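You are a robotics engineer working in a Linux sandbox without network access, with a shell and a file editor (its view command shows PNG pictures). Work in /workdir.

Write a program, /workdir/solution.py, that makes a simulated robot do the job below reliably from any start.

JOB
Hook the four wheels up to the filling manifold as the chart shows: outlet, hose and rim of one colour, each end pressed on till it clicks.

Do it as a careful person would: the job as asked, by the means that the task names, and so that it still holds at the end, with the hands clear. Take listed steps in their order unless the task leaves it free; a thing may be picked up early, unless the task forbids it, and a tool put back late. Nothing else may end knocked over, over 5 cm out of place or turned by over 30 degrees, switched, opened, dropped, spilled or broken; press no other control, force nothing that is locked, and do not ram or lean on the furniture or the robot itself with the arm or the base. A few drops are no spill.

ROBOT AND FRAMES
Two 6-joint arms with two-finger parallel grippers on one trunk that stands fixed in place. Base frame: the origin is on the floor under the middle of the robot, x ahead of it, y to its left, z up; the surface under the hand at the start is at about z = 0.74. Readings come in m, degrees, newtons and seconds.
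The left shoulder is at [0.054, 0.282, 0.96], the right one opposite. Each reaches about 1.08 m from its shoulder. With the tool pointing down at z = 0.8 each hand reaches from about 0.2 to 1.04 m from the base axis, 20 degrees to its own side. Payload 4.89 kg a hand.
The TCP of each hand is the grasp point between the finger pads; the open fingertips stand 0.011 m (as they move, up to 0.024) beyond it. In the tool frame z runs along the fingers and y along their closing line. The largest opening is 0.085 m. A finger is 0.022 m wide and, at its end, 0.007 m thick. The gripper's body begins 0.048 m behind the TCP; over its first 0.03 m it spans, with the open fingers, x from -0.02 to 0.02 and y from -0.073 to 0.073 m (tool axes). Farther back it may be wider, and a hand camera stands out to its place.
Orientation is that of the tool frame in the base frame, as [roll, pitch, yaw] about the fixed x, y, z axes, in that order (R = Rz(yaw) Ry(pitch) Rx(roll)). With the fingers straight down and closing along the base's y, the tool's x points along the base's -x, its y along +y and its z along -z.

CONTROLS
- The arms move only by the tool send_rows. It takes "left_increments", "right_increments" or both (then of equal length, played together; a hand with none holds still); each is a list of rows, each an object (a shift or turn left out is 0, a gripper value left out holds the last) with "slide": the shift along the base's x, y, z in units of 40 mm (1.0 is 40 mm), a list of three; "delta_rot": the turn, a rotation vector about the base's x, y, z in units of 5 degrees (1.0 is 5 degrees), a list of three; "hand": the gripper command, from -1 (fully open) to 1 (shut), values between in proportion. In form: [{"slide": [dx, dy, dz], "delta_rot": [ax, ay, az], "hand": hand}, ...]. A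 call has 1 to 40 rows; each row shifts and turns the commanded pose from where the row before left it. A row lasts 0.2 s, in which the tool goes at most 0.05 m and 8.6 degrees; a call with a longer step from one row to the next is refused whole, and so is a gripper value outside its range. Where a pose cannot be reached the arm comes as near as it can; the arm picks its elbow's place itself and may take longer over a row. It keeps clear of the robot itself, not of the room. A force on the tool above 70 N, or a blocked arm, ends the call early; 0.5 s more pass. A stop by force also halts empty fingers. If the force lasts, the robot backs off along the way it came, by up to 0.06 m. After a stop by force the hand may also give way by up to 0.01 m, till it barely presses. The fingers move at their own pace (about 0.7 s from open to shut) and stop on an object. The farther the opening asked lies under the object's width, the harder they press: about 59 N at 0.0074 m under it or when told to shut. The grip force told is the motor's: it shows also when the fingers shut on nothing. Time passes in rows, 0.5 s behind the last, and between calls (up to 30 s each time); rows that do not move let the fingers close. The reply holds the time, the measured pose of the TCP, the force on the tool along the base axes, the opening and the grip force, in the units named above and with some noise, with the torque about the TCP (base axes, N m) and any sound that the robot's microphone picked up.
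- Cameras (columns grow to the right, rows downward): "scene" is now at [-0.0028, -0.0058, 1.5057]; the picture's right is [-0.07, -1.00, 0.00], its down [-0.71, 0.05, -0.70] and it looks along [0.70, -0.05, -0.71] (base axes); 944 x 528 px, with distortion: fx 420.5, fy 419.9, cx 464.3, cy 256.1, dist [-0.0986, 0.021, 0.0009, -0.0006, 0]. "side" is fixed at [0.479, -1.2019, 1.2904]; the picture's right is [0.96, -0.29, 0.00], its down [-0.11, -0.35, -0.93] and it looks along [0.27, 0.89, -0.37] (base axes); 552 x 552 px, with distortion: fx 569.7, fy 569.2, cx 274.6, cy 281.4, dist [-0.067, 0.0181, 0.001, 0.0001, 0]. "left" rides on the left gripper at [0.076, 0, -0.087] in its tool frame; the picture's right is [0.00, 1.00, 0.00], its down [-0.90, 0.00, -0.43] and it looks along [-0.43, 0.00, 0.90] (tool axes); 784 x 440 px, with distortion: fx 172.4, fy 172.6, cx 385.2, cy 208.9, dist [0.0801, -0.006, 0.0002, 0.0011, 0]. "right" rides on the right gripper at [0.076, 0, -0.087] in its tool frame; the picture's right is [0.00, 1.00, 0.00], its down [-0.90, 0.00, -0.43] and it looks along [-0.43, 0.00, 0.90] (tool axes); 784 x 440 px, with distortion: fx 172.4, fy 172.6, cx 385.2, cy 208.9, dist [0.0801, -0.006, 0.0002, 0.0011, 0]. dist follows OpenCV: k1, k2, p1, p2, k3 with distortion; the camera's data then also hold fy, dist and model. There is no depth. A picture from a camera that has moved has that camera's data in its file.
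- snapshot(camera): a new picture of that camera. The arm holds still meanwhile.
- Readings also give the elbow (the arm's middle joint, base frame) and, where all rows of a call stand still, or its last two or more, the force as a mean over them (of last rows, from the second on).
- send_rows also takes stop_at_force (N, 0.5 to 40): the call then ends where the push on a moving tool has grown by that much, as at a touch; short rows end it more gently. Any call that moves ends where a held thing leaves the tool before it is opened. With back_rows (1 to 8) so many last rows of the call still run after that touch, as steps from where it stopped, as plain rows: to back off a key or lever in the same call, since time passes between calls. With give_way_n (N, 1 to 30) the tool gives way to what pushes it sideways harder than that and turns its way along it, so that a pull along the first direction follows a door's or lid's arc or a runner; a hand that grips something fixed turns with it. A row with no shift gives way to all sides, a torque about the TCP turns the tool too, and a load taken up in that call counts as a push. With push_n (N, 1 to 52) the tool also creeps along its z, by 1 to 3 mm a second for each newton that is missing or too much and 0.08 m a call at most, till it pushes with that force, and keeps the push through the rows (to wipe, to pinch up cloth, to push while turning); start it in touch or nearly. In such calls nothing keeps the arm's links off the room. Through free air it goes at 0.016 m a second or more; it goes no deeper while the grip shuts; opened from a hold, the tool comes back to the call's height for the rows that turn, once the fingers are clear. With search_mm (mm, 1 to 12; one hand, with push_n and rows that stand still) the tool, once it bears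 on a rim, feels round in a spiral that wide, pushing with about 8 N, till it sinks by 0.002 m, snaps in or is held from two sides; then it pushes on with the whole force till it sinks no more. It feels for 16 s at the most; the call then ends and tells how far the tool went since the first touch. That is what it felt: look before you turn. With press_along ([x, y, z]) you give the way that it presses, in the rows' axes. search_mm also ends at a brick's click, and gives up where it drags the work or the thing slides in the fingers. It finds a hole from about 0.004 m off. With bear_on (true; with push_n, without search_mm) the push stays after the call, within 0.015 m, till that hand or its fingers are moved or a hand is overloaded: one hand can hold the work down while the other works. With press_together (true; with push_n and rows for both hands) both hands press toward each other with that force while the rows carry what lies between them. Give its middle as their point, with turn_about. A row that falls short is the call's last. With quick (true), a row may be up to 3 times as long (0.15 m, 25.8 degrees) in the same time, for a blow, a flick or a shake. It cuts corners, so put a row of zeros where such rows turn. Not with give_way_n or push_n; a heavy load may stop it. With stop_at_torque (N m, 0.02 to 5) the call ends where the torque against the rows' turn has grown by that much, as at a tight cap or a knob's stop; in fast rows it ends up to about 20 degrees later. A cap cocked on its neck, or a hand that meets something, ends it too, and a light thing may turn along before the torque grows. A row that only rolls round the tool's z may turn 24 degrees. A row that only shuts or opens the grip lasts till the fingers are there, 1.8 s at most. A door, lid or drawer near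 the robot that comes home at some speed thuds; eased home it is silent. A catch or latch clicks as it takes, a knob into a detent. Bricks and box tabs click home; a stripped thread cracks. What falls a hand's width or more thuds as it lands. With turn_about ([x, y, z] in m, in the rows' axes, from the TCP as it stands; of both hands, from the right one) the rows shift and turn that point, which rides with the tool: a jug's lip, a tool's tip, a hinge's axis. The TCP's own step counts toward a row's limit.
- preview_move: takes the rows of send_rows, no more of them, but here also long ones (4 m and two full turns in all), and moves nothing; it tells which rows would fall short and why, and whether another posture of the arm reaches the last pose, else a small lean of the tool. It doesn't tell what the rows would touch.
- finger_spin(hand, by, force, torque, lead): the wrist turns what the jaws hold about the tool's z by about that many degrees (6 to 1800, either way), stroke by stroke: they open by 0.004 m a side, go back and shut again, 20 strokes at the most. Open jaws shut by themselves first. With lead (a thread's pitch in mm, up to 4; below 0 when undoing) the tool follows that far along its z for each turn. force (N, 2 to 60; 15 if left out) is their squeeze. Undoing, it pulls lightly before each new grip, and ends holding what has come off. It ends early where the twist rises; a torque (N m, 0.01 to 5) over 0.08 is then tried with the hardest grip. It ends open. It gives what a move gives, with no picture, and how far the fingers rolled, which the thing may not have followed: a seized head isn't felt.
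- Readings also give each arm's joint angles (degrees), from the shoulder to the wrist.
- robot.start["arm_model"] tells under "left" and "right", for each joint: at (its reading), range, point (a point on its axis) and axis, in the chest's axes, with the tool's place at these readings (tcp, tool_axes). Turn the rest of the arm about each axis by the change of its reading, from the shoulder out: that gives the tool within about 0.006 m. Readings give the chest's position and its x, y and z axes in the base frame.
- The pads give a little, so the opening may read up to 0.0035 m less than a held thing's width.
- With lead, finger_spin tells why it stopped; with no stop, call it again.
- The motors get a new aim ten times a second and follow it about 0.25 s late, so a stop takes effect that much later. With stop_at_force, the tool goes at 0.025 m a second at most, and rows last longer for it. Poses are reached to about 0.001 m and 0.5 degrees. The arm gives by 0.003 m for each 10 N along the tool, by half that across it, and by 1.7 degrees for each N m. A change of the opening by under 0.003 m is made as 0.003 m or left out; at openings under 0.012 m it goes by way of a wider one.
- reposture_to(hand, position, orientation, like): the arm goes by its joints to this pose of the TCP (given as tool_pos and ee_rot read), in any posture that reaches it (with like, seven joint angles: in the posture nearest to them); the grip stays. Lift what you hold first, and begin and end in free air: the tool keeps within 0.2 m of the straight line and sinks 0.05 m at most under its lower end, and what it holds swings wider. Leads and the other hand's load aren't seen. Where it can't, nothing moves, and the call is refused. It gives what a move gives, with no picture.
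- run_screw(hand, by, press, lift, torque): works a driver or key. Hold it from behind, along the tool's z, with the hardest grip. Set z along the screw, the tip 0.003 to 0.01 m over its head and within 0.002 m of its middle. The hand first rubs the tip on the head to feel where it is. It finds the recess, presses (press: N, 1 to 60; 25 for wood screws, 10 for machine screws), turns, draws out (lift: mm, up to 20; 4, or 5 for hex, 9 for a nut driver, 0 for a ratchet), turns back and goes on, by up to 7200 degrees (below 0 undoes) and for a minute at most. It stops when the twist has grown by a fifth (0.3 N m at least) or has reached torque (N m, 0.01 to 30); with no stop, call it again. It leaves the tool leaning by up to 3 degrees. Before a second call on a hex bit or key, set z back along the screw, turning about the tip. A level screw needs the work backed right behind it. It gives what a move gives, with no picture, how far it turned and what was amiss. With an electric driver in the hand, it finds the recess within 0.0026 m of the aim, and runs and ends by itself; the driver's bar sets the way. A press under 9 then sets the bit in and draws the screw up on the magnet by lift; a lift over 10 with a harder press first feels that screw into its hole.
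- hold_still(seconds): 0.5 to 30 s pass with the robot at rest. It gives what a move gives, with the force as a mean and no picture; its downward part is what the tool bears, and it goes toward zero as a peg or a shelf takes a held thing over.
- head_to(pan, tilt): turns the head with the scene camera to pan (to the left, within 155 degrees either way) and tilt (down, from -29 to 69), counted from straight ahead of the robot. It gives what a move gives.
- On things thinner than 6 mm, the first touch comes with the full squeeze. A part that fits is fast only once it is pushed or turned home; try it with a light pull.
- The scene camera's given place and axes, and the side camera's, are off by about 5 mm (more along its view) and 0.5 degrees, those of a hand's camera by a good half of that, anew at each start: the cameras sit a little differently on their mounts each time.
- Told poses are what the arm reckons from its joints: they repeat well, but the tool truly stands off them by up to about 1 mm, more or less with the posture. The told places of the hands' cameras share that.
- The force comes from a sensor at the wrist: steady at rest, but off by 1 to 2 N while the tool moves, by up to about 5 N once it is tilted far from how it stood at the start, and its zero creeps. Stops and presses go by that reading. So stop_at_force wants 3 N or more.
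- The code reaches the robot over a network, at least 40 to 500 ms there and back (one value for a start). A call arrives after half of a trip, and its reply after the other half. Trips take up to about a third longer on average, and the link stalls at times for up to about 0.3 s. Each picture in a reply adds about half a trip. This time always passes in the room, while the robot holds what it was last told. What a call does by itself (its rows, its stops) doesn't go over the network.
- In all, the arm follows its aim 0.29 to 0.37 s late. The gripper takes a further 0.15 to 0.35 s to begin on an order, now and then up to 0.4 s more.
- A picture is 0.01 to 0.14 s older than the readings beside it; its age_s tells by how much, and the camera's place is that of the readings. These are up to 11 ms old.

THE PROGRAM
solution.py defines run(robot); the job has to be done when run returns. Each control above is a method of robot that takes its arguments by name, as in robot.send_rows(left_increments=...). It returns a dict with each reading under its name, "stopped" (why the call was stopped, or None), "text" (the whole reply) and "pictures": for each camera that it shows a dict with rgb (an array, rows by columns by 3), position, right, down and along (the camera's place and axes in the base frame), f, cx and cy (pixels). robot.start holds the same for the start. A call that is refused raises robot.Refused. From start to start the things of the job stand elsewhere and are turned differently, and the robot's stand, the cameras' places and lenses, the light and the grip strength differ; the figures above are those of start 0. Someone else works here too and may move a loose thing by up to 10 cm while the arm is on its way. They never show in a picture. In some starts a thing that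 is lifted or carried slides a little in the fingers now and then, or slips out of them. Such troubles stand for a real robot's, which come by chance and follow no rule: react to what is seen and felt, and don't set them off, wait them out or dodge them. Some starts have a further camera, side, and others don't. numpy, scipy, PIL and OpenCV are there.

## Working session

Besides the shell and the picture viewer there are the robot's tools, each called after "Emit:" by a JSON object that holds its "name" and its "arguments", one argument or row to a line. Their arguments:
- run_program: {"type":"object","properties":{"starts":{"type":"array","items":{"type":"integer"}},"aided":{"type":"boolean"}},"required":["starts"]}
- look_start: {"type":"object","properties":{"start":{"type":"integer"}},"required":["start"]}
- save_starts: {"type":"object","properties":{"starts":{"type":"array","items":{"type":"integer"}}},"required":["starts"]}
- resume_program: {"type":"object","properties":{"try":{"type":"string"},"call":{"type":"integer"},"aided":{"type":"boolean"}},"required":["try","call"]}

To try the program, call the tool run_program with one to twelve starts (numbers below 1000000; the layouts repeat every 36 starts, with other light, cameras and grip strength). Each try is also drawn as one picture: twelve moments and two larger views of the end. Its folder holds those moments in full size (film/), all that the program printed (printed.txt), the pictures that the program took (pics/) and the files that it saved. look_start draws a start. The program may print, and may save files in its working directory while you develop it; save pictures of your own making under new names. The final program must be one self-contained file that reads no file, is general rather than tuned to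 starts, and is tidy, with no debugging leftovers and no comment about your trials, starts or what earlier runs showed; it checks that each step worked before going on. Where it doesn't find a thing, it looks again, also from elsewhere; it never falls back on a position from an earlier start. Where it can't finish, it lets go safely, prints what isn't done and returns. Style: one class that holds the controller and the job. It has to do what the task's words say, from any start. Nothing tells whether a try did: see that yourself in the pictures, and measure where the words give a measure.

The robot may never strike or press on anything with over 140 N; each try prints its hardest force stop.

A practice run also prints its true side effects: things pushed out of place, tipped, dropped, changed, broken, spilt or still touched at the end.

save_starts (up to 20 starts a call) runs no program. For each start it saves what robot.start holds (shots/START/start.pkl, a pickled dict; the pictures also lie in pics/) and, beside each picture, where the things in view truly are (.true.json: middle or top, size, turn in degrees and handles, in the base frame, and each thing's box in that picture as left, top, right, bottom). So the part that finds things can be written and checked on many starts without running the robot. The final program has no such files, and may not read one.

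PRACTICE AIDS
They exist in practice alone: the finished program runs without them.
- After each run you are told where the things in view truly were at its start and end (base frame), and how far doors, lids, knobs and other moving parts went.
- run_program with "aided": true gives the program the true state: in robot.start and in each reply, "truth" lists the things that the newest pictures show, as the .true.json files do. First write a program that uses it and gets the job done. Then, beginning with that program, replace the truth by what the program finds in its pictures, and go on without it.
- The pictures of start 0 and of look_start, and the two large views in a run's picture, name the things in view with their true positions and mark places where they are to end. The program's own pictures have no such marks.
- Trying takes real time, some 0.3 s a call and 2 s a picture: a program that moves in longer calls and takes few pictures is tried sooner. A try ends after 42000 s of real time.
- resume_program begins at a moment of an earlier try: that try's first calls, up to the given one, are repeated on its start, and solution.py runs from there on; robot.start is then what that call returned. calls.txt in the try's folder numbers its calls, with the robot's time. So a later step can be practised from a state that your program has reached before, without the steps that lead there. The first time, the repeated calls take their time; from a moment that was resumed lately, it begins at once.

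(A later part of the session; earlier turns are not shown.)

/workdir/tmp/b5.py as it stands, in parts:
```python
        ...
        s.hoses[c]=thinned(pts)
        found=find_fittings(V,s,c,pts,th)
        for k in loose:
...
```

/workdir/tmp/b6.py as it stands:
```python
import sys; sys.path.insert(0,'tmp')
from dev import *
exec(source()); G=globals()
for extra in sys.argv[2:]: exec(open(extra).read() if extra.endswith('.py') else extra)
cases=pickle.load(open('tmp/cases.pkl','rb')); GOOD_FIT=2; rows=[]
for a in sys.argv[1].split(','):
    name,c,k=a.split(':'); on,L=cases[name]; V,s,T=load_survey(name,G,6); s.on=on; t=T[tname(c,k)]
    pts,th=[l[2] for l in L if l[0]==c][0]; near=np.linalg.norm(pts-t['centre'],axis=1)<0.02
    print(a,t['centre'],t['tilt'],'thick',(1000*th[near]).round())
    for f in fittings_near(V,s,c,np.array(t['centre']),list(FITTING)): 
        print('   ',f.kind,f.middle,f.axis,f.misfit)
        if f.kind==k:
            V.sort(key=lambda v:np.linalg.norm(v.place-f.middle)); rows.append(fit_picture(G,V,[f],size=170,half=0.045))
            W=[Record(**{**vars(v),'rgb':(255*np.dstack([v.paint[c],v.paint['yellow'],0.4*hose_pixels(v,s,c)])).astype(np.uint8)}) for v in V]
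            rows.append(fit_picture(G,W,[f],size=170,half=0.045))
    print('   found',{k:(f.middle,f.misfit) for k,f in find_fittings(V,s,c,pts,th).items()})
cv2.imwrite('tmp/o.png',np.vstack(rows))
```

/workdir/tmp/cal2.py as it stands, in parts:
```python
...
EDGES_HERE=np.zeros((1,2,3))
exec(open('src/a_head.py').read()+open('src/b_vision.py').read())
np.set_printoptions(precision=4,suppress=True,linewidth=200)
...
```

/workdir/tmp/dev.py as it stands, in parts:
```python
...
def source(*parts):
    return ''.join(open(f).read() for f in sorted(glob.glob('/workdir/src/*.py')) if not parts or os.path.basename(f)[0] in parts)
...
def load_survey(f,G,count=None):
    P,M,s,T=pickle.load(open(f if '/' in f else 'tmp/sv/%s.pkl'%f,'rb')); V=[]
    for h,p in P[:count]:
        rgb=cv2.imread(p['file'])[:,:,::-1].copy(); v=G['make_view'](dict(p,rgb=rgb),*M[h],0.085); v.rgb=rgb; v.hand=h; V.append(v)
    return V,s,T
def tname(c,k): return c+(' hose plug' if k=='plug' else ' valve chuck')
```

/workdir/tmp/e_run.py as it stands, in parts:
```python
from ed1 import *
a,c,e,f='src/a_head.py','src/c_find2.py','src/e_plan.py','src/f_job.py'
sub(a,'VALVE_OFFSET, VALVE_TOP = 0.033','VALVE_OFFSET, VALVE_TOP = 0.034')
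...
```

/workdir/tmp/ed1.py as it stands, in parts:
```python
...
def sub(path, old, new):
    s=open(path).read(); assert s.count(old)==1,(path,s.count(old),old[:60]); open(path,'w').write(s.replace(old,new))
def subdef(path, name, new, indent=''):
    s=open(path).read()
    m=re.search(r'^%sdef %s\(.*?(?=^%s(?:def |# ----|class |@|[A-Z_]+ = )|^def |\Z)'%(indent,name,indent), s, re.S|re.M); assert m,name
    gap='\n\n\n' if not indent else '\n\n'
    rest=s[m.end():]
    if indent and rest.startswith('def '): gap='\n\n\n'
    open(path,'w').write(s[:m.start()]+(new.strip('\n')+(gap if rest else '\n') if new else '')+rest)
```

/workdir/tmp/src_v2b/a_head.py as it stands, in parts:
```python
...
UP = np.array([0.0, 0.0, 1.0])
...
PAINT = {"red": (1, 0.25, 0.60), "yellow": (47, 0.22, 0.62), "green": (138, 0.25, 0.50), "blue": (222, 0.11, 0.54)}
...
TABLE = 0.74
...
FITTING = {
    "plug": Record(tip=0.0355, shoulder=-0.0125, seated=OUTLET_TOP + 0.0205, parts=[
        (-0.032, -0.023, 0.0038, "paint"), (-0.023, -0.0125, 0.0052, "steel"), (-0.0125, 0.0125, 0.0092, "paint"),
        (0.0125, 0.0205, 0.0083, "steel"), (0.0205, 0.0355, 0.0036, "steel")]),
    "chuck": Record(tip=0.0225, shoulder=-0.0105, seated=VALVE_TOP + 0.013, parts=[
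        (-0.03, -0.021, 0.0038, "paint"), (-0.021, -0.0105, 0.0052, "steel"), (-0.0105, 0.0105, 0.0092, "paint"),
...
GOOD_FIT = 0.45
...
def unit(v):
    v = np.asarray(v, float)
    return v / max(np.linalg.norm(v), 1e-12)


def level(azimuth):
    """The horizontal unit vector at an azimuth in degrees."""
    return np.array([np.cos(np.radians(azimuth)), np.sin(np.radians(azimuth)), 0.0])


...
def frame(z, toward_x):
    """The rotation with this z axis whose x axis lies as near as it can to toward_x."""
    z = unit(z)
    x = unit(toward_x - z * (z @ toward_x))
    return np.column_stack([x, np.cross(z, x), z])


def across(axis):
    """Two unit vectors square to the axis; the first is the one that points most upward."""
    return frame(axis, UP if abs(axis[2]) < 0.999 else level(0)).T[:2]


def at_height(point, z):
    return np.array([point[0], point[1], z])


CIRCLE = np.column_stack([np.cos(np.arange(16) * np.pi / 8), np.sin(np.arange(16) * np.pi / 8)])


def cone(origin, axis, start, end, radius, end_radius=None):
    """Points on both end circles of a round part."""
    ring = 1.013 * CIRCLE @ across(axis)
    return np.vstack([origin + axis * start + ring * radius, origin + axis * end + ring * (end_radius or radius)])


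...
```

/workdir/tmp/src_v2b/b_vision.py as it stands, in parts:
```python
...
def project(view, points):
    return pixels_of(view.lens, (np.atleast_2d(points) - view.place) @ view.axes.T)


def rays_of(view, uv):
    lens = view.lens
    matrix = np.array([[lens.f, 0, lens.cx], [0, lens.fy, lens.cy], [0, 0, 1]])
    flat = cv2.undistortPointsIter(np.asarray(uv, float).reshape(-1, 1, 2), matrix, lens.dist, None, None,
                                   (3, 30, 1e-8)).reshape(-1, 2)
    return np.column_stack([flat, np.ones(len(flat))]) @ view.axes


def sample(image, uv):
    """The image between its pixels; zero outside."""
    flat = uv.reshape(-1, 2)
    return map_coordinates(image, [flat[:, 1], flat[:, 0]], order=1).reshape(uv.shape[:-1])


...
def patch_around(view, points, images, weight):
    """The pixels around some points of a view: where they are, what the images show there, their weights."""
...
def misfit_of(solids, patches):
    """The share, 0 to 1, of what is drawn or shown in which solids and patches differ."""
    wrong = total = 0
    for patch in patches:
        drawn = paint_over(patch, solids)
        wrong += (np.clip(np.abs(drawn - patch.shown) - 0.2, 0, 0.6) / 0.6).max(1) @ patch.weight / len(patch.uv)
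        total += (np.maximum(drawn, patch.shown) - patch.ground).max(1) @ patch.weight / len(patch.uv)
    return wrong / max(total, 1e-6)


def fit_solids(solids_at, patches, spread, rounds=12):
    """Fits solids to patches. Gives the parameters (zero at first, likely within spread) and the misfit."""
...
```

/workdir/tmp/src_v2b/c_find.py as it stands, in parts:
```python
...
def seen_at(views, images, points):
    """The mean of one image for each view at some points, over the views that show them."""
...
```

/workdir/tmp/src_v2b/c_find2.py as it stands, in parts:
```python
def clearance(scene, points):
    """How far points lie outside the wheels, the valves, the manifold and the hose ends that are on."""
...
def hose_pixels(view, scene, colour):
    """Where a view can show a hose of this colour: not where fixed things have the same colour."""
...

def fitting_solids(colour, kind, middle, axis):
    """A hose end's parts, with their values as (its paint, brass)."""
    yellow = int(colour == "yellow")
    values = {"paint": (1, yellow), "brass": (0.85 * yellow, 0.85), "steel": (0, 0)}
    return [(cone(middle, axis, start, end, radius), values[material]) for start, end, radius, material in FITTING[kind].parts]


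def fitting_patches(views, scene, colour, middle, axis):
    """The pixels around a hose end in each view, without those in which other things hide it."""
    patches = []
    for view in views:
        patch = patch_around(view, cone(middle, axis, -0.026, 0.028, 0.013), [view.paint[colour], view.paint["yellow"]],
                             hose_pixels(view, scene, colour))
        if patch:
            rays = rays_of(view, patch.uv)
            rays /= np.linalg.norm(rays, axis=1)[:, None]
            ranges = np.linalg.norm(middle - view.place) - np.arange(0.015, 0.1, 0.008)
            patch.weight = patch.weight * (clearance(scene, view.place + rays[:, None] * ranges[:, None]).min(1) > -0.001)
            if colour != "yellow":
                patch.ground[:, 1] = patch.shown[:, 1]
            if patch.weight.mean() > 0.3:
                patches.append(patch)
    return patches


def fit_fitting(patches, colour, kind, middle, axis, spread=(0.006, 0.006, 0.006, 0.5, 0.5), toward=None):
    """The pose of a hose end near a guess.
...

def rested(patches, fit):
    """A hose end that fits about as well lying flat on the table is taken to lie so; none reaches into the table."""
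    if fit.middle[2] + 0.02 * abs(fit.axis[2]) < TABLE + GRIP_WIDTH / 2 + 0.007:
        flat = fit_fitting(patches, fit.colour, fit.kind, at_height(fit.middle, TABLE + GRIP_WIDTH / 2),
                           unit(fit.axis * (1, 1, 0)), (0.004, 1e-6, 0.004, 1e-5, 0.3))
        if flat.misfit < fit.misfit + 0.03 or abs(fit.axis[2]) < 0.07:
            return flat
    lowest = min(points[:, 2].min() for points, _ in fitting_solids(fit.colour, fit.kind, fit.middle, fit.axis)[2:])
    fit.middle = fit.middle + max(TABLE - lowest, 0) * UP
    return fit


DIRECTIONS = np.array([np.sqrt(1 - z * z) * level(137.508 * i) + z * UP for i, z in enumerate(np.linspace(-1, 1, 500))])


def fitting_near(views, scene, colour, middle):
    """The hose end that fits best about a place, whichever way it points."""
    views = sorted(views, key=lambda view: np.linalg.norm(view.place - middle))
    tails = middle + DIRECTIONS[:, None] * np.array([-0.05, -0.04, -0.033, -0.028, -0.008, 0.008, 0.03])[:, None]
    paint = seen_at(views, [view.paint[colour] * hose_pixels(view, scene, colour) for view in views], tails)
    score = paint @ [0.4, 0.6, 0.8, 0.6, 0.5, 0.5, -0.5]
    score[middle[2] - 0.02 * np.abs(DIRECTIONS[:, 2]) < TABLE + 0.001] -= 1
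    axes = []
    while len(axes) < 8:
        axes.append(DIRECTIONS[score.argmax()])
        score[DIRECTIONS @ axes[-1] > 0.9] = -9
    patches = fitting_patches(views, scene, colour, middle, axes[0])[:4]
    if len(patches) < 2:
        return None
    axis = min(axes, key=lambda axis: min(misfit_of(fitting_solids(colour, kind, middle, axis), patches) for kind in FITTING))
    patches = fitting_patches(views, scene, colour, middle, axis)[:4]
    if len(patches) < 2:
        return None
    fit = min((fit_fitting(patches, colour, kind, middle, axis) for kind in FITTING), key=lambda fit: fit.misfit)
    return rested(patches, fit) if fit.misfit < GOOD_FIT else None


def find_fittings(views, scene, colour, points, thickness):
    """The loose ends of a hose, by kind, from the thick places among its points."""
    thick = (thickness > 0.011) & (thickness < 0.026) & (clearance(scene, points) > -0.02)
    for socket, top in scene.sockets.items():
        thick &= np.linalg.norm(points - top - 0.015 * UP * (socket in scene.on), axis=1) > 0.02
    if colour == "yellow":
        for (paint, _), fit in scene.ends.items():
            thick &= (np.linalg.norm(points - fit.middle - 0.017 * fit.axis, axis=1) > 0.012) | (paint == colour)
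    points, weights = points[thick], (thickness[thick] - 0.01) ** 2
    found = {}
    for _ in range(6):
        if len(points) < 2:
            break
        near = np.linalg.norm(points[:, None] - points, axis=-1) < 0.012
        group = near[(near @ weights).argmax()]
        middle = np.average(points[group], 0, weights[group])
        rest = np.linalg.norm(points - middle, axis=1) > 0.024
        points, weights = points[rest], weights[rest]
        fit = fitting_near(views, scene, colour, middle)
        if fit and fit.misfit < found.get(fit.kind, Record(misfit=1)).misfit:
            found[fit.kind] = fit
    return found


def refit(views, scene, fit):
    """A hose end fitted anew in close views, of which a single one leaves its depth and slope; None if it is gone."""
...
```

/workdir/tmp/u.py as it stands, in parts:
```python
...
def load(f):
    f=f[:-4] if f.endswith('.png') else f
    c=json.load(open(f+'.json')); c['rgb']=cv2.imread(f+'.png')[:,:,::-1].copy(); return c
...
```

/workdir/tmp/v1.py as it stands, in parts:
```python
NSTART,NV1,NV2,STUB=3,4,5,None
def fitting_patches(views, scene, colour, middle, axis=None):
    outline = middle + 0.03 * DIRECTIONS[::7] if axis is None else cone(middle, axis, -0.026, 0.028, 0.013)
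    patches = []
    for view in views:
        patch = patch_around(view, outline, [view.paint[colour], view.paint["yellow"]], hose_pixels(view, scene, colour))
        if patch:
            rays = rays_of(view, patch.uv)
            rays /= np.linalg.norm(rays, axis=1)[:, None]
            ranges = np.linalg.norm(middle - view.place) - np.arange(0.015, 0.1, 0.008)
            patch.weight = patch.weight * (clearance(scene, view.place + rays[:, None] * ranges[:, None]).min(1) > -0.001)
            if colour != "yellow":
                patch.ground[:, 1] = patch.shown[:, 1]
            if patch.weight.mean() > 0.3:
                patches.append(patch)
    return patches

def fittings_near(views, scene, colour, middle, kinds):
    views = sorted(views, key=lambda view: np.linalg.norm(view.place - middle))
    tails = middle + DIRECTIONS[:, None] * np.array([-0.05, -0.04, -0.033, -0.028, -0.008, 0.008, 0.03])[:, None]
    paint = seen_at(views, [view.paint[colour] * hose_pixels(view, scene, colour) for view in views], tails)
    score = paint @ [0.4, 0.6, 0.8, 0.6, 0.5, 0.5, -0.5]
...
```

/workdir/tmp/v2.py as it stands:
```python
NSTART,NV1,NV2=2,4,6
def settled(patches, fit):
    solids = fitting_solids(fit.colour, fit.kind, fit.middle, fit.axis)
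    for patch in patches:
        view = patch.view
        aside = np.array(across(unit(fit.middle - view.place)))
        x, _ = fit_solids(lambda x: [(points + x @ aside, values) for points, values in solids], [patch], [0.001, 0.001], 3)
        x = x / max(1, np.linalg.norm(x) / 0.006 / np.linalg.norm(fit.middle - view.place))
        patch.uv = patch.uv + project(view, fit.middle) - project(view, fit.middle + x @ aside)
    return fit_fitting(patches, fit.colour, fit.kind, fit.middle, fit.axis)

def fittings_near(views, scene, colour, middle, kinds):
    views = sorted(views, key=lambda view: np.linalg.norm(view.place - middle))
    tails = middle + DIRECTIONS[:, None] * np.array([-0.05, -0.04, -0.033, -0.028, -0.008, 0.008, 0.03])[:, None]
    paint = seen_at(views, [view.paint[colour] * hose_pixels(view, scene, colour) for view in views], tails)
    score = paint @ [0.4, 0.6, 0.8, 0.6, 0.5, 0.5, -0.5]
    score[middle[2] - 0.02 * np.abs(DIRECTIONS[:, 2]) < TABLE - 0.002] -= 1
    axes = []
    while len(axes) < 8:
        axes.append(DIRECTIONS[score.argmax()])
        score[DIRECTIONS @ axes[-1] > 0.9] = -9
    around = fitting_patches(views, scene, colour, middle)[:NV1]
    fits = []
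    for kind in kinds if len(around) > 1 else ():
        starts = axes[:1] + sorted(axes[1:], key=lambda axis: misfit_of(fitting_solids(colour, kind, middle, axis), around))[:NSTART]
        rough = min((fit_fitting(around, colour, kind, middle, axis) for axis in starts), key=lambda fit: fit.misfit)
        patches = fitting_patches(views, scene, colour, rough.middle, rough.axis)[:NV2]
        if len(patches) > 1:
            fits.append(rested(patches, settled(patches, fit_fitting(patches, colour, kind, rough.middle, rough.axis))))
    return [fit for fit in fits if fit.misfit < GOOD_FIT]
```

```bash
cd /workdir && free -m && df -h . | tail -1 && du -sh runs tmp && cat tmp/ed1.py && ls tmp | tr '\n' ' '
```

```text
               total        used        free      shared  buff/cache   available
Mem:            3984         336        3447          13         428        3648
Swap:              0           0           0
/dev/vda        252G  3.3G   78G   5% /
1.4G	runs
252M	tmp
import re
def sub(path, old, new):
    s=open(path).read(); assert s.count(old)==1,(path,s.count(old),old[:60]); open(path,'w').write(s.replace(old,new))
def subdef(path, name, new, indent=''):
    s=open(path).read()
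    m=re.search(r'^%sdef %s\(.*?(?=^%s(?:def |# ----|class |@|[A-Z_]+ = )|^def |\Z)'%(indent,name,indent), s, re.S|re.M); assert m,name
    gap='\n\n\n' if not indent else '\n\n'
    rest=s[m.end():]
    if indent and rest.startswith('def '): gap='\n\n\n'
    open(path,'w').write(s[:m.start()]+(new.strip('\n')+(gap if rest else '\n') if new else '')+rest)
a.png a.txt a1.png a2.png a3.png b.png b.txt b1.py b2.py b3.pkl b3.py b4.py b5.py b6.py base.py c.png cal.py cal2.py cal3.py cal4.py cal5.py cases.pkl cl.py cv.py dev.py dev_job.py dev_tail.py e.py e1.py e_run.py ed1.py edges.npy exp1.py harness.py held.py heldcases.pkl lg.sh m.py m0.png m1.png m2.png mk.py mont.py mounts.npy mt.py o.png o1.png obs.pkl plan.png pp.py press.py scene0.pkl scene1.pkl scene12.pkl scene15.pkl scene17.pkl scene2.pkl scene24.pkl scene26.pkl scene3.pkl scene30.pkl scene31.pkl scene6.pkl se.py src_v1 src_v2a src_v2b sv sv.py t.py t2.py t3.py t4.py t5.py t6.py t7.py t8.py t9.py tr.py truemounts.pkl txt.py u.py v1.py v2.py 
```

```bash
cd /workdir && cat > tmp/e.py <<'EOF'
from ed1 import *
p='src/c_find2.py'
sub(p,'''DIRECTIONS = np.array([np.sqrt(1 - z * z) * level(137.508 * i) + z * UP for i, z in enumerate(np.linspace(-1, 1, 500))])


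''','')
sub('src/a_head.py','''def cone(origin''','''DIRECTIONS = np.array([np.sqrt(1 - z * z) * level(137.508 * i) + z * UP for i, z in enumerate(np.linspace(-1, 1, 500))])


def cone(origin''')
sub('src/a_head.py','''np.sin(np.arange(16) * np.pi / 8)])


DIRECTIONS''','''np.sin(np.arange(16) * np.pi / 8)])
DIRECTIONS''')
subdef(p,'fitting_solids','''
BRASS,OTHERS,THICK,FLAT,TAILWARD,LEAST=0.85,0,0.011,0.03,0,0
def fitting_solids(colour, kind, middle, axis):
    """A hose end's parts, with their values as (its paint, brass)."""
    yellow = int(colour == "yellow")
    values = {"paint": (1, yellow), "brass": (BRASS * yellow, BRASS), "steel": (0, 0)}
    return [(cone(middle, axis, start, end, radius), values[material]) for start, end, radius, material in FITTING[kind].parts]
''')
subdef(p,'fitting_patches','''
def fitting_patches(views, scene, colour, middle, axis=None):
    """The pixels around a hose end in each view, without those in which other things may hide it."""
    outline = middle + 0.03 * DIRECTIONS[::7] if axis is None else cone(middle, axis, -0.026, 0.028, 0.013)
    patches = []
    for view in views:
        patch = patch_around(view, outline, [view.paint[colour], view.paint["yellow"]], hose_pixels(view, scene, colour))
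        if patch:
            rays = rays_of(view, patch.uv)
            rays /= np.linalg.norm(rays, axis=1)[:, None]
            ranges = np.linalg.norm(middle - view.place) - np.arange(0.015, 0.1, 0.008)
            patch.weight = patch.weight * (clearance(scene, view.place + rays[:, None] * ranges[:, None]).min(1) > -0.001)
            if colour != "yellow":
                patch.ground[:, 1] = patch.shown[:, 1]
            if patch.weight.mean() > 0.3:
                others = sum(sample(view.paint[paint], patch.uv) for paint in PAINT if paint not in (colour, "yellow"))
                patch.weight = patch.weight * (1 - OTHERS * np.minimum(2 * others, 1))
                patches.append(patch)
    return patches
''')
sub(p,'flat.misfit < fit.misfit + 0.03','flat.misfit < fit.misfit + FLAT')
subdef(p,'fitting_near','''
def settled(patches, fit):
    """A hose end fitted anew after each view is allowed its own small error of aim."""
    solids = fitting_solids(fit.colour, fit.kind, fit.middle, fit.axis)
    for patch in patches:
        sight = fit.middle - patch.view.place
        aside = np.array(across(unit(sight)))
        x, _ = fit_solids(lambda x: [(points + x @ aside, values) for points, values in solids], [patch], [0.001, 0.001], 3)
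        x = x / max(1, np.linalg.norm(x) / (0.006 * np.linalg.norm(sight)))
        patch.uv = patch.uv + project(patch.view, fit.middle) - project(patch.view, fit.middle + x @ aside)
    return fit_fitting(patches, fit.colour, fit.kind, fit.middle, fit.axis)


def likely_axes(views, scene, colour, middle):
    """Some directions in which a hose end about a place may point, from where paint shows behind it."""
    tails = middle + DIRECTIONS[:, None] * np.array([-0.05, -0.04, -0.033, -0.028, -0.008, 0.008, 0.03])[:, None]
    paint = seen_at(views, [view.paint[colour] * hose_pixels(view, scene, colour) for view in views], tails)
    score = paint @ [0.4, 0.6, 0.8, 0.6, 0.5, 0.5, -0.5]
    score[middle[2] - 0.02 * np.abs(DIRECTIONS[:, 2]) < TABLE - 0.002] -= 1
    axes = []
    while len(axes) < 8:
        axes.append(DIRECTIONS[score.argmax()])
        score[DIRECTIONS @ axes[-1] > 0.9] = -9
    return axes


def fittings_near(views, scene, colour, middle, kinds):
    """The hose ends of some kinds that fit well about a place, whichever way they point."""
    views = sorted(views, key=lambda view: np.linalg.norm(view.place - middle))
    first, *axes = likely_axes(views, scene, colour, middle)
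    around, fits = fitting_patches(views, scene, colour, middle)[:4], []
    for kind in kinds if len(around) > 1 else ():
        axes.sort(key=lambda axis: misfit_of(fitting_solids(colour, kind, middle, axis), around))
        starts = [(middle, axis) for axis in [first] + axes[:2]]
        rough = min((fit_fitting(around, colour, kind, *start) for start in starts), key=lambda fit: fit.misfit)
        if TAILWARD and (colour, kind) == ("yellow", "chuck"):
            rough = min(rough, fit_fitting(around, colour, kind, rough.middle - 0.008 * rough.axis, rough.axis), key=lambda fit: fit.misfit)
        patches = fitting_patches(views, scene, colour, rough.middle, rough.axis)[:6]
        if len(patches) > 1:
            fits.append(rested(patches, settled(patches, fit_fitting(patches, colour, kind, rough.middle, rough.axis))))
    return [fit for fit in fits if fit.misfit < GOOD_FIT]
''')
subdef(p,'find_fittings','''
def find_fittings(views, scene, colour, points, thickness):
    """The loose ends of a hose, by kind, from the thick places among its points."""
    thick = (thickness > THICK) & (thickness < 0.026) & (clearance(scene, points) > -0.02)
    for socket, top in scene.sockets.items():
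        thick &= np.linalg.norm(points - top - 0.015 * UP * (socket in scene.on), axis=1) > 0.02
    if colour == "yellow":
        for (paint, _), fit in scene.ends.items():
            thick &= (np.linalg.norm(points - fit.middle - 0.017 * fit.axis, axis=1) > 0.012) | (paint == colour)
    points, weights = points[thick], (thickness[thick] - THICK + 0.001) ** 2
    kinds, fits = [kind for kind in FITTING if (colour, kind) not in scene.on], []
    for _ in range(6):
        if len(points) < 2:
            break
        near = np.linalg.norm(points[:, None] - points, axis=-1) < 0.012
        group = near[(near @ weights).argmax()]
        middle = np.average(points[group], 0, weights[group])
        rest = np.linalg.norm(points - middle, axis=1) > 0.024
        points, weights = points[rest], weights[rest]
        fits += fittings_near(views, scene, colour, middle, kinds)
    choices = [[fit] for fit in fits] + [[one, other] for one, other in permutations(fits, 2)
                                         if one.kind != other.kind and np.linalg.norm(one.middle - other.middle) > 0.018]
    best = min(choices, key=lambda choice: sum(fit.misfit - GOOD_FIT for fit in choice), default=[])
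    return {fit.kind: fit for fit in best}
''')
sub('src/b_vision.py','''    return wrong / max(total, 1e-6)''','''    return (wrong + LEAST * len(patches)) / max(total + LEAST * len(patches), 1e-6)''')
EOF
PYTHONPATH=tmp python tmp/e.py && (timeout 570 python tmp/b5.py all "OTHERS=1;TAILWARD=1;LEAST=0.002" 2>&1 | cut -c1-150)
```

```text
012_start0_01 red plug off [-0.  1.  3.] -9 [0.655, 0.405, 0.749] 90 m0.42
012_start0_03 red plug off [-0.  1.  4.] -11 [0.655, 0.405, 0.749] 90 m0.25
012_start0_06 green chuck missed [0.713, -0.325, 0.749] 90
012_start0_06 blue chuck missed [0.658, -0.408, 0.751] 82
012_start0_07 green chuck off [-0.  1.  8.] -25 [0.713, -0.325, 0.749] 90 m0.20
012_start0_08 blue chuck missed [0.648, 0.172, 0.762] 7
012_start0_09 blue chuck missed [0.648, 0.171, 0.762] 5
012_start17_03 yellow chuck off [-2. -4. -5.] -1 [0.704, -0.153, 0.761] 39 m0.30
012_start17_06 yellow chuck off [-1. -1. -1.] 5 [0.709, 0.228, 0.75] 85 m0.30
018_start0_04 red plug off [-1.  1.  3.] -8 [0.655, 0.405, 0.749] 90 m0.22
018_start12_07 red plug off [0. 1. 7.] -15 [0.802, -0.127, 0.752] 72 m0.30
018_start12_08 red plug off [0. 1. 5.] -10 [0.802, -0.127, 0.752] 72 m0.30
018_start12_09 red plug off [0. 1. 7.] -14 [0.802, -0.127, 0.752] 72 m0.37
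018_start12_10 red plug off [1. 1. 4.] -8 [0.802, -0.127, 0.752] 72 m0.27
018_start12_14 red chuck missed [0.669, -0.105, 0.763] 23
018_start15_01 red plug off [2. 2. 2.] -4 [0.664, 0.386, 0.749] 90 m0.25
018_start17_06 yellow chuck off [-1. -0. -6.] -1 [0.742, -0.143, 0.762] 5 m0.33
018_start31_01 blue chuck off [ 1. -2.  1.] -4 [0.75, -0.417, 0.749] 90 m0.31
018_start31_07 green plug missed [0.71, 0.06, 0.751] 75
018_start31_11 red chuck off [ 3. -2.  1.] -5 [0.749, -0.158, 0.75] 87 m0.19
018_start3_08 green plug off [ 1.  1. -1.] 6 [0.783, 0.394, 0.75] 84 m0.28
018_start3_09 green plug off [ 1.  1. -1.] 6 [0.783, 0.394, 0.75] 84 m0.28
018_start6_01 red chuck missed [1.031, 0.054, 0.762] 35
flat 150 missed 1 >4deg 6 >8deg 3 >4.5mm 1 median mm 1.2 deg 0.0
tilted 94 missed 6 >4deg 8 >8deg 4 >4.5mm 5 median mm 1.6 deg 0.9
cpu 367.43330273500004
```

```bash
cd /workdir && (timeout 570 python tmp/b5.py all "OTHERS=0;TAILWARD=1;LEAST=0.002;THICK=0.0095;BRASS=0.6" 2>&1 | cut -c1-150)
```

```text
012_start0_01 red plug off [-0.  1.  3.] -9 [0.655, 0.405, 0.749] 90 m0.42
012_start0_03 red plug off [-0.  1.  4.] -10 [0.655, 0.405, 0.749] 90 m0.25
012_start0_06 green chuck missed [0.713, -0.325, 0.749] 90
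012_start0_06 blue chuck missed [0.658, -0.408, 0.751] 82
012_start0_07 green plug off [  12. -490.   17.] -57 [0.7, 0.165, 0.749] 90 m0.32
012_start0_08 blue chuck missed [0.648, 0.172, 0.762] 7
012_start0_09 blue chuck missed [0.648, 0.171, 0.762] 5
012_start17_06 yellow chuck off [-1. -0. -1.] 5 [0.709, 0.228, 0.75] 85 m0.32
018_start0_04 red plug off [-1.  1.  3.] -8 [0.655, 0.405, 0.749] 90 m0.22
018_start12_06 blue chuck off [ 1. -1. -1.] 5 [0.66, 0.147, 0.75] 85 m0.36
018_start12_07 red plug off [0. 1. 4.] -8 [0.802, -0.127, 0.752] 72 m0.30
018_start12_10 red plug off [1. 1. 6.] -12 [0.802, -0.127, 0.752] 72 m0.30
018_start12_14 red chuck missed [0.669, -0.105, 0.763] 23
018_start15_01 red plug off [2. 2. 2.] -4 [0.664, 0.386, 0.749] 90 m0.25
018_start15_01 green chuck off [-1. -1.  2.] -9 [0.808, -0.433, 0.749] 90 m0.39
018_start17_08 yellow chuck off [-1. -0.  1.] 7 [0.742, -0.143, 0.762] 5 m0.36
018_start31_01 blue chuck off [ 1. -2.  1.] -6 [0.75, -0.417, 0.749] 90 m0.29
018_start31_07 green plug missed [0.71, 0.06, 0.751] 75
018_start3_08 green plug off [ 1.  1. -1.] 6 [0.783, 0.394, 0.75] 84 m0.28
018_start3_09 green plug off [ 1.  1. -1.] 6 [0.783, 0.394, 0.75] 84 m0.28
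018_start6_01 red chuck missed [1.031, 0.054, 0.762] 35
flat 150 missed 2 >4deg 6 >8deg 3 >4.5mm 0 median mm 1.2 deg 0.0
tilted 94 missed 6 >4deg 7 >8deg 2 >4.5mm 1 median mm 1.4 deg 0.9
cpu 441.561965653
```

```bash
cd /workdir && python tmp/b6.py 012_start0_03:red:plug,012_start0_06:green:chuck,018_start12_10:red:plug,018_start31_07:green:plug "OTHERS=0;TAILWARD=1;LEAST=0.002;THICK=0.0095;BRASS=0.6" 2>&1 | cut -c1-260
```

```text
012_start0_03:red:plug [0.655, 0.405, 0.749] 90 thick [ 3.  4. 15. 18. 17. 17.  9.  2.  7.  2.  3. 18. 17.  7. 17. 17.]
    plug [0.6549 0.4    0.7515] [-0.0244  0.9825  0.1847] 0.2382288994937424
    chuck [0.6549 0.3984 0.749 ] [-0.0148  0.9999  0.    ] 0.4212773722623246
   found {'chuck': (array([ 0.6664, -0.0855,  0.749 ]), np.float64(0.3026996766260808)), 'plug': (array([0.6549, 0.4   , 0.7514]), np.float64(0.24586196361168922))}
012_start0_06:green:chuck [0.713, -0.325, 0.749] 90 thick []
    plug [ 0.7168 -0.3244  0.7555] [ 0.5149 -0.4088  0.7535] 0.3448934544555944
    chuck [ 0.7131 -0.3242  0.749 ] [-0.0171 -0.9999 -0.    ] 0.22296697977856178
   found {'chuck': (array([ 1.2103, -0.5008,  0.7777]), np.float64(0.6979237861349386)), 'plug': (array([0.6997, 0.1583, 0.749 ]), np.float64(0.2753118177461713))}
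018_start12_10:red:plug [0.802, -0.127, 0.752] 72 thick [11. 15. 12. 15. 15. 12. 14.  9. 14. 14. 15. 12.]
    plug [ 0.8072 -0.1238  0.7571] [-0.7817 -0.4901 -0.3857] 0.28700928338439957
    chuck [ 0.808  -0.1232  0.7604] [-0.6996 -0.3491 -0.6234] 0.450278513660379
   found {'chuck': (array([ 0.7942, -0.1799,  0.7626]), np.float64(0.2991009167322804)), 'plug': (array([ 0.8074, -0.1237,  0.7611]), np.float64(0.29689066555111326))}
018_start31_07:green:plug [0.71, 0.06, 0.751] 75 thick [4. 3. 4. 4. 1. 4. 4. 5. 5. 3. 3. 4. 4. 2. 3. 5. 5. 5. 5. 4.]
    plug [0.7124 0.0537 0.749 ] [-0.1474  0.9891 -0.    ] 0.6276802935467173
    chuck [0.7125 0.0538 0.749 ] [-0.1365  0.9906 -0.    ] 0.6908612390896282
   found {}
```

View /workdir/tmp/o.png

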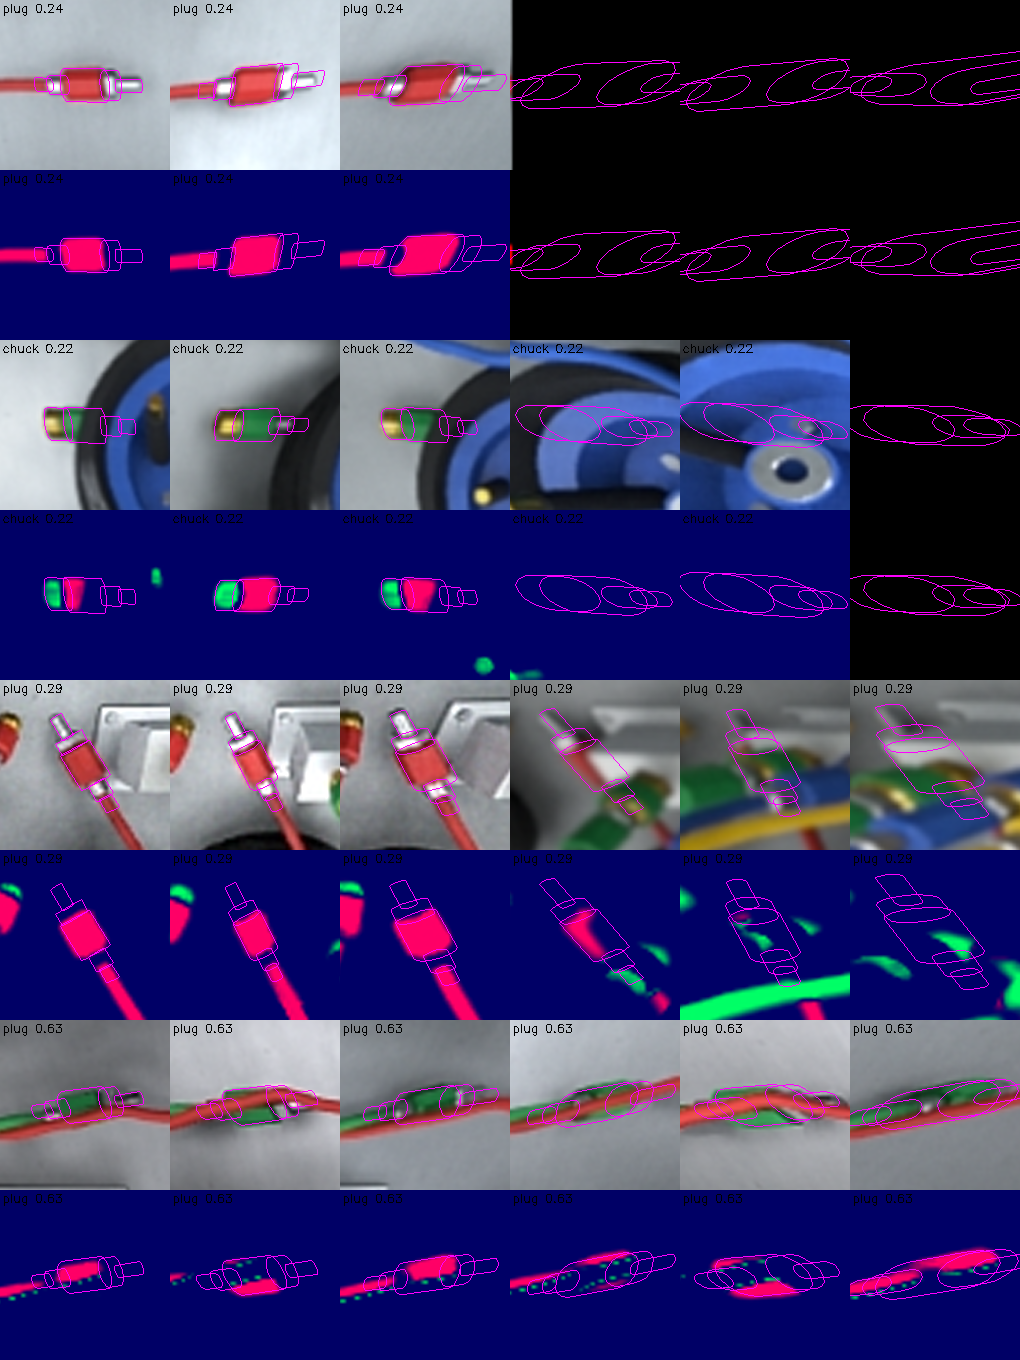

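```bash
cd /workdir && cat > tmp/e.py <<'EOF'
from ed1 import *
p='src/c_find2.py'
subdef(p,'fit_fitting','''
def rest_height(kind, axis):
    """How high the middle of a hose end lies when the end touches the table."""
    return TABLE + max(radius * np.hypot(*axis[:2]) - along * axis[2]
                       for *ends, radius, _ in FITTING[kind].parts[2:] for along in ends)


def fit_fitting(patches, colour, kind, middle, axis, spread=(0.006, 0.006, 0.006, 0.5, 0.5), toward=None, resting=False):
    """The pose of a hose end near a guess, free or resting on the table.

    The spread is along it, up (or toward a given side), sideways, and for its turns up and sideways.
    """
    up, sideways = across(axis) if toward is None else frame(axis, toward).T[:2]

    def pose(x):
        place, way = middle + x[:3] @ [axis, up, sideways], unit(axis + x[3:] @ [up, sideways])
        return at_height(place, rest_height(kind, way)) if resting else place, way

    x, misfit = fit_solids(lambda x: fitting_solids(colour, kind, *pose(x)), patches, spread)
    return Record(colour=colour, kind=kind, middle=pose(x)[0], axis=pose(x)[1], misfit=misfit)
''')
subdef(p,'rested','''
def rested(patches, fit):
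    """A hose end is taken to rest on the table, and to lie flat, where that fits about as well."""
    gap = fit.middle[2] - rest_height(fit.kind, fit.axis)
    if gap < 0.01:
        resting = fit_fitting(patches, fit.colour, fit.kind, fit.middle, fit.axis, resting=True)
        fit = resting if gap < 0.001 or resting.misfit < fit.misfit + FLAT else fit
    if gap < 0.01 and abs(fit.axis[2]) < 0.35:
        flat = fit_fitting(patches, fit.colour, fit.kind, fit.middle, unit(fit.axis * (1, 1, 0)),
                           (0.004, 1e-6, 0.004, 1e-5, 0.3), resting=True)
        if flat.misfit < fit.misfit + (UPFLAT if fit.axis[2] > 0 else FLAT) or abs(fit.axis[2]) < 0.07:
            return flat
    return fit
''')
sub(p,'BRASS,OTHERS,THICK,FLAT,TAILWARD,LEAST=0.85,0,0.011,0.03,0,0','BRASS,OTHERS,THICK,FLAT,TAILWARD,LEAST,UPFLAT=0.7,0,0.0095,0.03,1,0.002,0.1')
EOF
PYTHONPATH=tmp python tmp/e.py && (timeout 575 python tmp/b5.py all 2>&1 | cut -c1-150)
```

```text
012_start0_01 red plug missed [0.655, 0.405, 0.749] 90
012_start0_06 green chuck missed [0.713, -0.325, 0.749] 90
012_start0_06 blue chuck missed [0.658, -0.408, 0.751] 82
012_start0_08 blue chuck missed [0.648, 0.172, 0.762] 7
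012_start0_09 blue chuck missed [0.648, 0.171, 0.762] 5
012_start17_03 yellow chuck off [-2. -5. -6.] -0 [0.704, -0.153, 0.761] 39 m0.33
012_start17_05 yellow chuck off [-1. -0. -1.] 4 [0.725, 0.269, 0.752] 79 m0.28
012_start17_06 yellow chuck off [-1. -1. -1.] 5 [0.709, 0.228, 0.75] 85 m0.31
018_start12_06 blue chuck off [ 1. -0. -1.] 5 [0.66, 0.147, 0.75] 85 m0.35
018_start12_14 red chuck missed [0.669, -0.105, 0.763] 23
018_start15_01 blue plug off [-5.  1.  0.] -0 [1.074, -0.5, 0.749] 90 m0.30
018_start15_01 blue chuck off [-1. -0. -2.] 6 [0.745, -0.406, 0.751] 84 m0.26
018_start15_04 yellow chuck off [ 0.  0. -1.] 4 [0.719, -0.198, 0.752] 79 m0.26
018_start17_08 yellow chuck off [-1. -0. -1.] 6 [0.742, -0.143, 0.762] 5 m0.34
018_start31_07 green plug missed [0.71, 0.06, 0.751] 75
018_start31_08 red plug off [ 1. -0. -1.] 6 [0.713, 0.152, 0.75] 84 m0.22
018_start31_09 red plug off [ 1.  0. -1.] 6 [0.713, 0.152, 0.75] 84 m0.24
018_start3_04 green plug off [-1.  1. -1.] -6 [0.785, 0.403, 0.752] 85 m0.18
018_start3_06 green plug off [-1.  1. -1.] -5 [0.785, 0.403, 0.752] 85 m0.18
018_start5_04 blue chuck off [0. 1. 1.] 8 [0.657, 0.221, 0.753] 65 m0.27
018_start6_01 red chuck missed [1.031, 0.054, 0.762] 35
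018_start6_07 yellow chuck off [ 2.  0. -1.] 6 [0.676, -0.224, 0.754] 70 m0.22
flat 150 missed 2 >4deg 0 >8deg 0 >4.5mm 1 median mm 1.2 deg 0.0
tilted 94 missed 6 >4deg 12 >8deg 0 >4.5mm 1 median mm 1.2 deg 1.7
cpu 570.492883947
```

```bash
cd /workdir && cat > tmp/e.py <<'EOF'
from ed1 import *
p='src/c_find2.py'
subdef(p,'rested','''
def rested(patches, fit):
    """A hose end is taken to rest on the table, and to lie flat, where that fits about as well."""
    gap = fit.middle[2] - rest_height(fit.kind, fit.axis)
    if 0.002 < abs(gap) < 0.01:
        resting = fit_fitting(patches, fit.colour, fit.kind, fit.middle, fit.axis, resting=True)
        fit = resting if gap < 0 or resting.misfit < fit.misfit + 0.03 else fit
    if gap < 0.01 and abs(fit.axis[2]) < 0.35:
        flat = fit_fitting(patches, fit.colour, fit.kind, fit.middle, unit(fit.axis * (1, 1, 0)),
                           (0.004, 1e-6, 0.004, 1e-5, 0.3), resting=True)
        if flat.misfit < fit.misfit + (0.1 if fit.axis[2] > 0 else 0.02) or abs(fit.axis[2]) < 0.07:
            return flat
    return fit
''')
EOF
PYTHONPATH=tmp python tmp/e.py && python tmp/b6.py 012_start0_08:blue:chuck,018_start12_14:red:chuck,012_start0_01:red:plug,018_start6_01:red:chuck 2>&1 | cut -c1-260
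```

```text
012_start0_08:blue:chuck [0.648, 0.172, 0.762] 7 thick [ 3.  9. 10.  7.  7.  6.  4. 12. 11.  7.  7.  5.  5.  4.  9. 12.  8. 10.  4.  4.  5.  8.  6.  8.  9.  5.  4.  3.  9.  3.  7.  6.  5.  9. 10.  9. 11. 12. 12.  5.  9.  5.  5.  6.  5.  6.  7.  7.  9.
  8. 10.  7.  5.]
    plug [0.6474 0.1723 0.7632] [-0.1329  0.1391 -0.9813] 0.41098152611571276
    chuck [0.6476 0.172  0.7633] [-0.1219  0.1253 -0.9846] 0.386495694219914
   found {'chuck': (array([ 0.7809, -0.2483,  0.8251]), np.float64(0.6610647175824258))}
018_start12_14:red:chuck [0.669, -0.105, 0.763] 23 thick [ 8.  9. 10.  7.  6.  8.  7.  8.  7.  5.  4.  4.  3.  6.  8.  8.  6.  3.  7.  6. 10.  8.  7.  7.  7.  8.  8.  5.  7. 11. 11.  7.  5.  6.  7.  9.  6.]
    plug [ 0.6676 -0.1058  0.7724] [ 0.318  -0.3935 -0.8626] 0.6091762332534987
    chuck [ 0.669  -0.105   0.7641] [ 0.302  -0.278  -0.9119] 0.4513268189700537
   found {'plug': (array([ 0.7147, -0.1351,  0.7492]), np.float64(0.42114592392123845)), 'chuck': (array([ 0.67  , -0.1049,  0.7614]), np.float64(0.48439065179885926))}
012_start0_01:red:plug [0.655, 0.405, 0.749] 90 thick [ 4.  3. 12.  8. 17. 16. 11.  3.  6.  8. 18. 17.  3.  8. 17. 18.]
    plug [0.6549 0.3987 0.7492] [-0.0074  1.      0.    ] 0.48771727126867254
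    chuck [0.6549 0.3988 0.7492] [-0.0148  0.9999  0.    ] 0.5409042052854244
   found {'chuck': (array([ 0.6667, -0.0851,  0.7492]), np.float64(0.30124278075781963)), 'plug': (array([0.6549, 0.3987, 0.7492]), np.float64(0.4612168896907053))}
018_start6_01:red:chuck [1.031, 0.054, 0.762] 35 thick []
    plug [1.0273 0.0547 0.7692] [ 0.6203  0.2032 -0.7576] 0.5167254238249126
    chuck [1.0296 0.0539 0.7652] [ 0.5478  0.2409 -0.8012] 0.5038081488494038
   found {'plug': (array([0.6914, 0.1638, 0.7492]), np.float64(0.2619627096093197)), 'chuck': (array([0.9858, 0.0233, 0.809 ]), np.float64(0.6481544543924596))}
```

View /workdir/tmp/o.png

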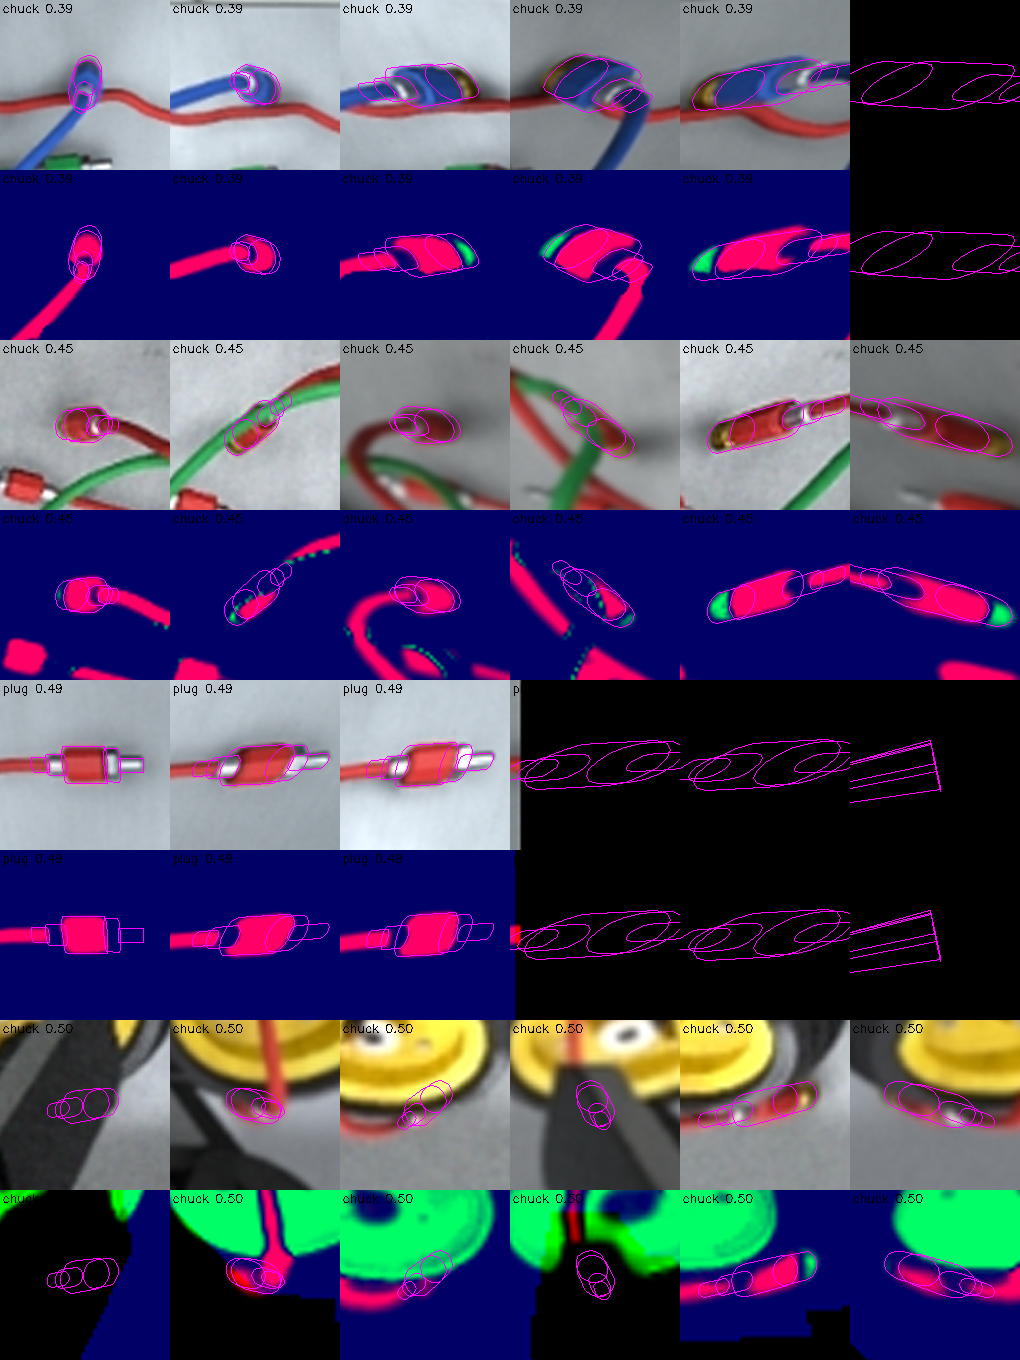

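```bash
cd /workdir && cat > tmp/b7.py <<'EOF'
import sys; sys.path.insert(0,'tmp')
from dev import *
exec(source()); G=globals()
cases=pickle.load(open('tmp/cases.pkl','rb')); GOOD_FIT=2
_f=fittings_near
def fittings_near(views,scene,colour,middle,kinds):
    r=_f(views,scene,colour,middle,kinds)
    for f in r:
        P=fitting_patches(sorted(views,key=lambda v:np.linalg.norm(v.place-f.middle)),scene,colour,f.middle,f.axis)
        print('   cand',middle.round(3),f.kind,f.middle.round(3),f.axis.round(2),'%.2f'%f.misfit,['%.2f'%misfit_of(fitting_solids(colour,f.kind,f.middle,f.axis),[p]) for p in P])
    return r
for a in sys.argv[1].split(','):
    name,c,k=a.split(':'); on,L=cases[name]; V,s,T=load_survey(name,G,6); s.on=on; t=T[tname(c,k)]
    pts,th=[l[2] for l in L if l[0]==c][0]; print(a,t['centre'],on)
    find_fittings(V,s,c,pts,th)
EOF
python tmp/b7.py 012_start0_08:blue:chuck,018_start12_14:red:chuck,012_start0_01:red:plug | cut -c1-200
```

```text
012_start0_08:blue:chuck [0.648, 0.172, 0.762] {('yellow', 'chuck'), ('yellow', 'plug'), ('blue', 'plug')}
   cand [ 0.778 -0.24   0.827] chuck [ 0.775 -0.244  0.831] [-0.19 -0.98  0.01] 0.69 ['0.51', '0.73', '0.70', '0.75', '0.70']
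   cand [ 0.751 -0.296  0.807] chuck [ 0.748 -0.281  0.812] [-0.85 -0.26 -0.47] 0.66 ['0.67', '0.86', '0.69', '0.64']
   cand [ 0.781 -0.282  0.809] chuck [ 0.769 -0.272  0.821] [-0.61 -0.73 -0.32] 0.72 ['0.44', '0.74', '0.85', '0.76', '0.72']
   cand [ 0.745 -0.224  0.841] chuck [ 0.741 -0.23   0.841] [-0.86 -0.51 -0.09] 0.76 ['0.94', '0.69', '0.73', '0.69']
   cand [ 0.709 -0.294  0.79 ] chuck [ 0.713 -0.272  0.8  ] [-0.73  0.23 -0.64] 0.70 ['0.81', '1.00', '1.00', '0.61', '0.63']
   cand [ 0.792 -0.257  0.812] chuck [ 0.781 -0.248  0.825] [-0.21 -0.98 -0.01] 0.66 ['0.38', '0.70', '0.65', '0.75', '0.68']
018_start12_14:red:chuck [0.669, -0.105, 0.763] {('yellow', 'chuck'), ('green', 'plug'), ('green', 'chuck'), ('blue', 'plug'), ('blue', 'chuck'), ('yellow', 'plug')}
   cand [ 0.713 -0.135  0.75 ] plug [ 0.715 -0.135  0.749] [-0.26 -0.97 -0.  ] 0.42 ['0.21', '0.26', '0.34', '0.76', '0.62', '0.23']
   cand [ 0.713 -0.135  0.75 ] chuck [ 0.714 -0.135  0.758] [-0.22 -0.86 -0.47] 0.64 ['0.39', '0.52', '0.56', '0.86', '0.81', '0.51']
   cand [ 0.674 -0.105  0.756] plug [ 0.671 -0.105  0.762] [-0.    0.85 -0.53] 0.54 ['0.55', '0.69', '0.51', '0.75', '0.43', '0.56']
   cand [ 0.674 -0.105  0.756] chuck [ 0.67  -0.105  0.761] [ 0.23 -0.64 -0.73] 0.48 ['0.41', '0.77', '0.34', '0.77', '0.38', '0.46']
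012_start0_01:red:plug [0.655, 0.405, 0.749] set()
   cand [ 0.666 -0.085  0.751] plug [ 0.667 -0.085  0.749] [ 0.02 -1.   -0.  ] 0.42 ['0.46', '0.53', '0.38', '0.37', '0.74', '0.34']
   cand [ 0.666 -0.085  0.751] chuck [ 0.667 -0.085  0.749] [ 0.03 -1.   -0.  ] 0.30 ['0.28', '0.35', '0.27', '0.31', '0.54', '0.34']
   cand [0.654 0.402 0.746] plug [0.655 0.399 0.749] [-0.01  1.    0.  ] 0.46 ['0.12', '0.16', '0.15', '0.93']
   cand [0.654 0.402 0.746] chuck [0.655 0.399 0.749] [-0.02  1.    0.  ] 0.45 ['0.37', '0.32', '0.32', '0.96']
```

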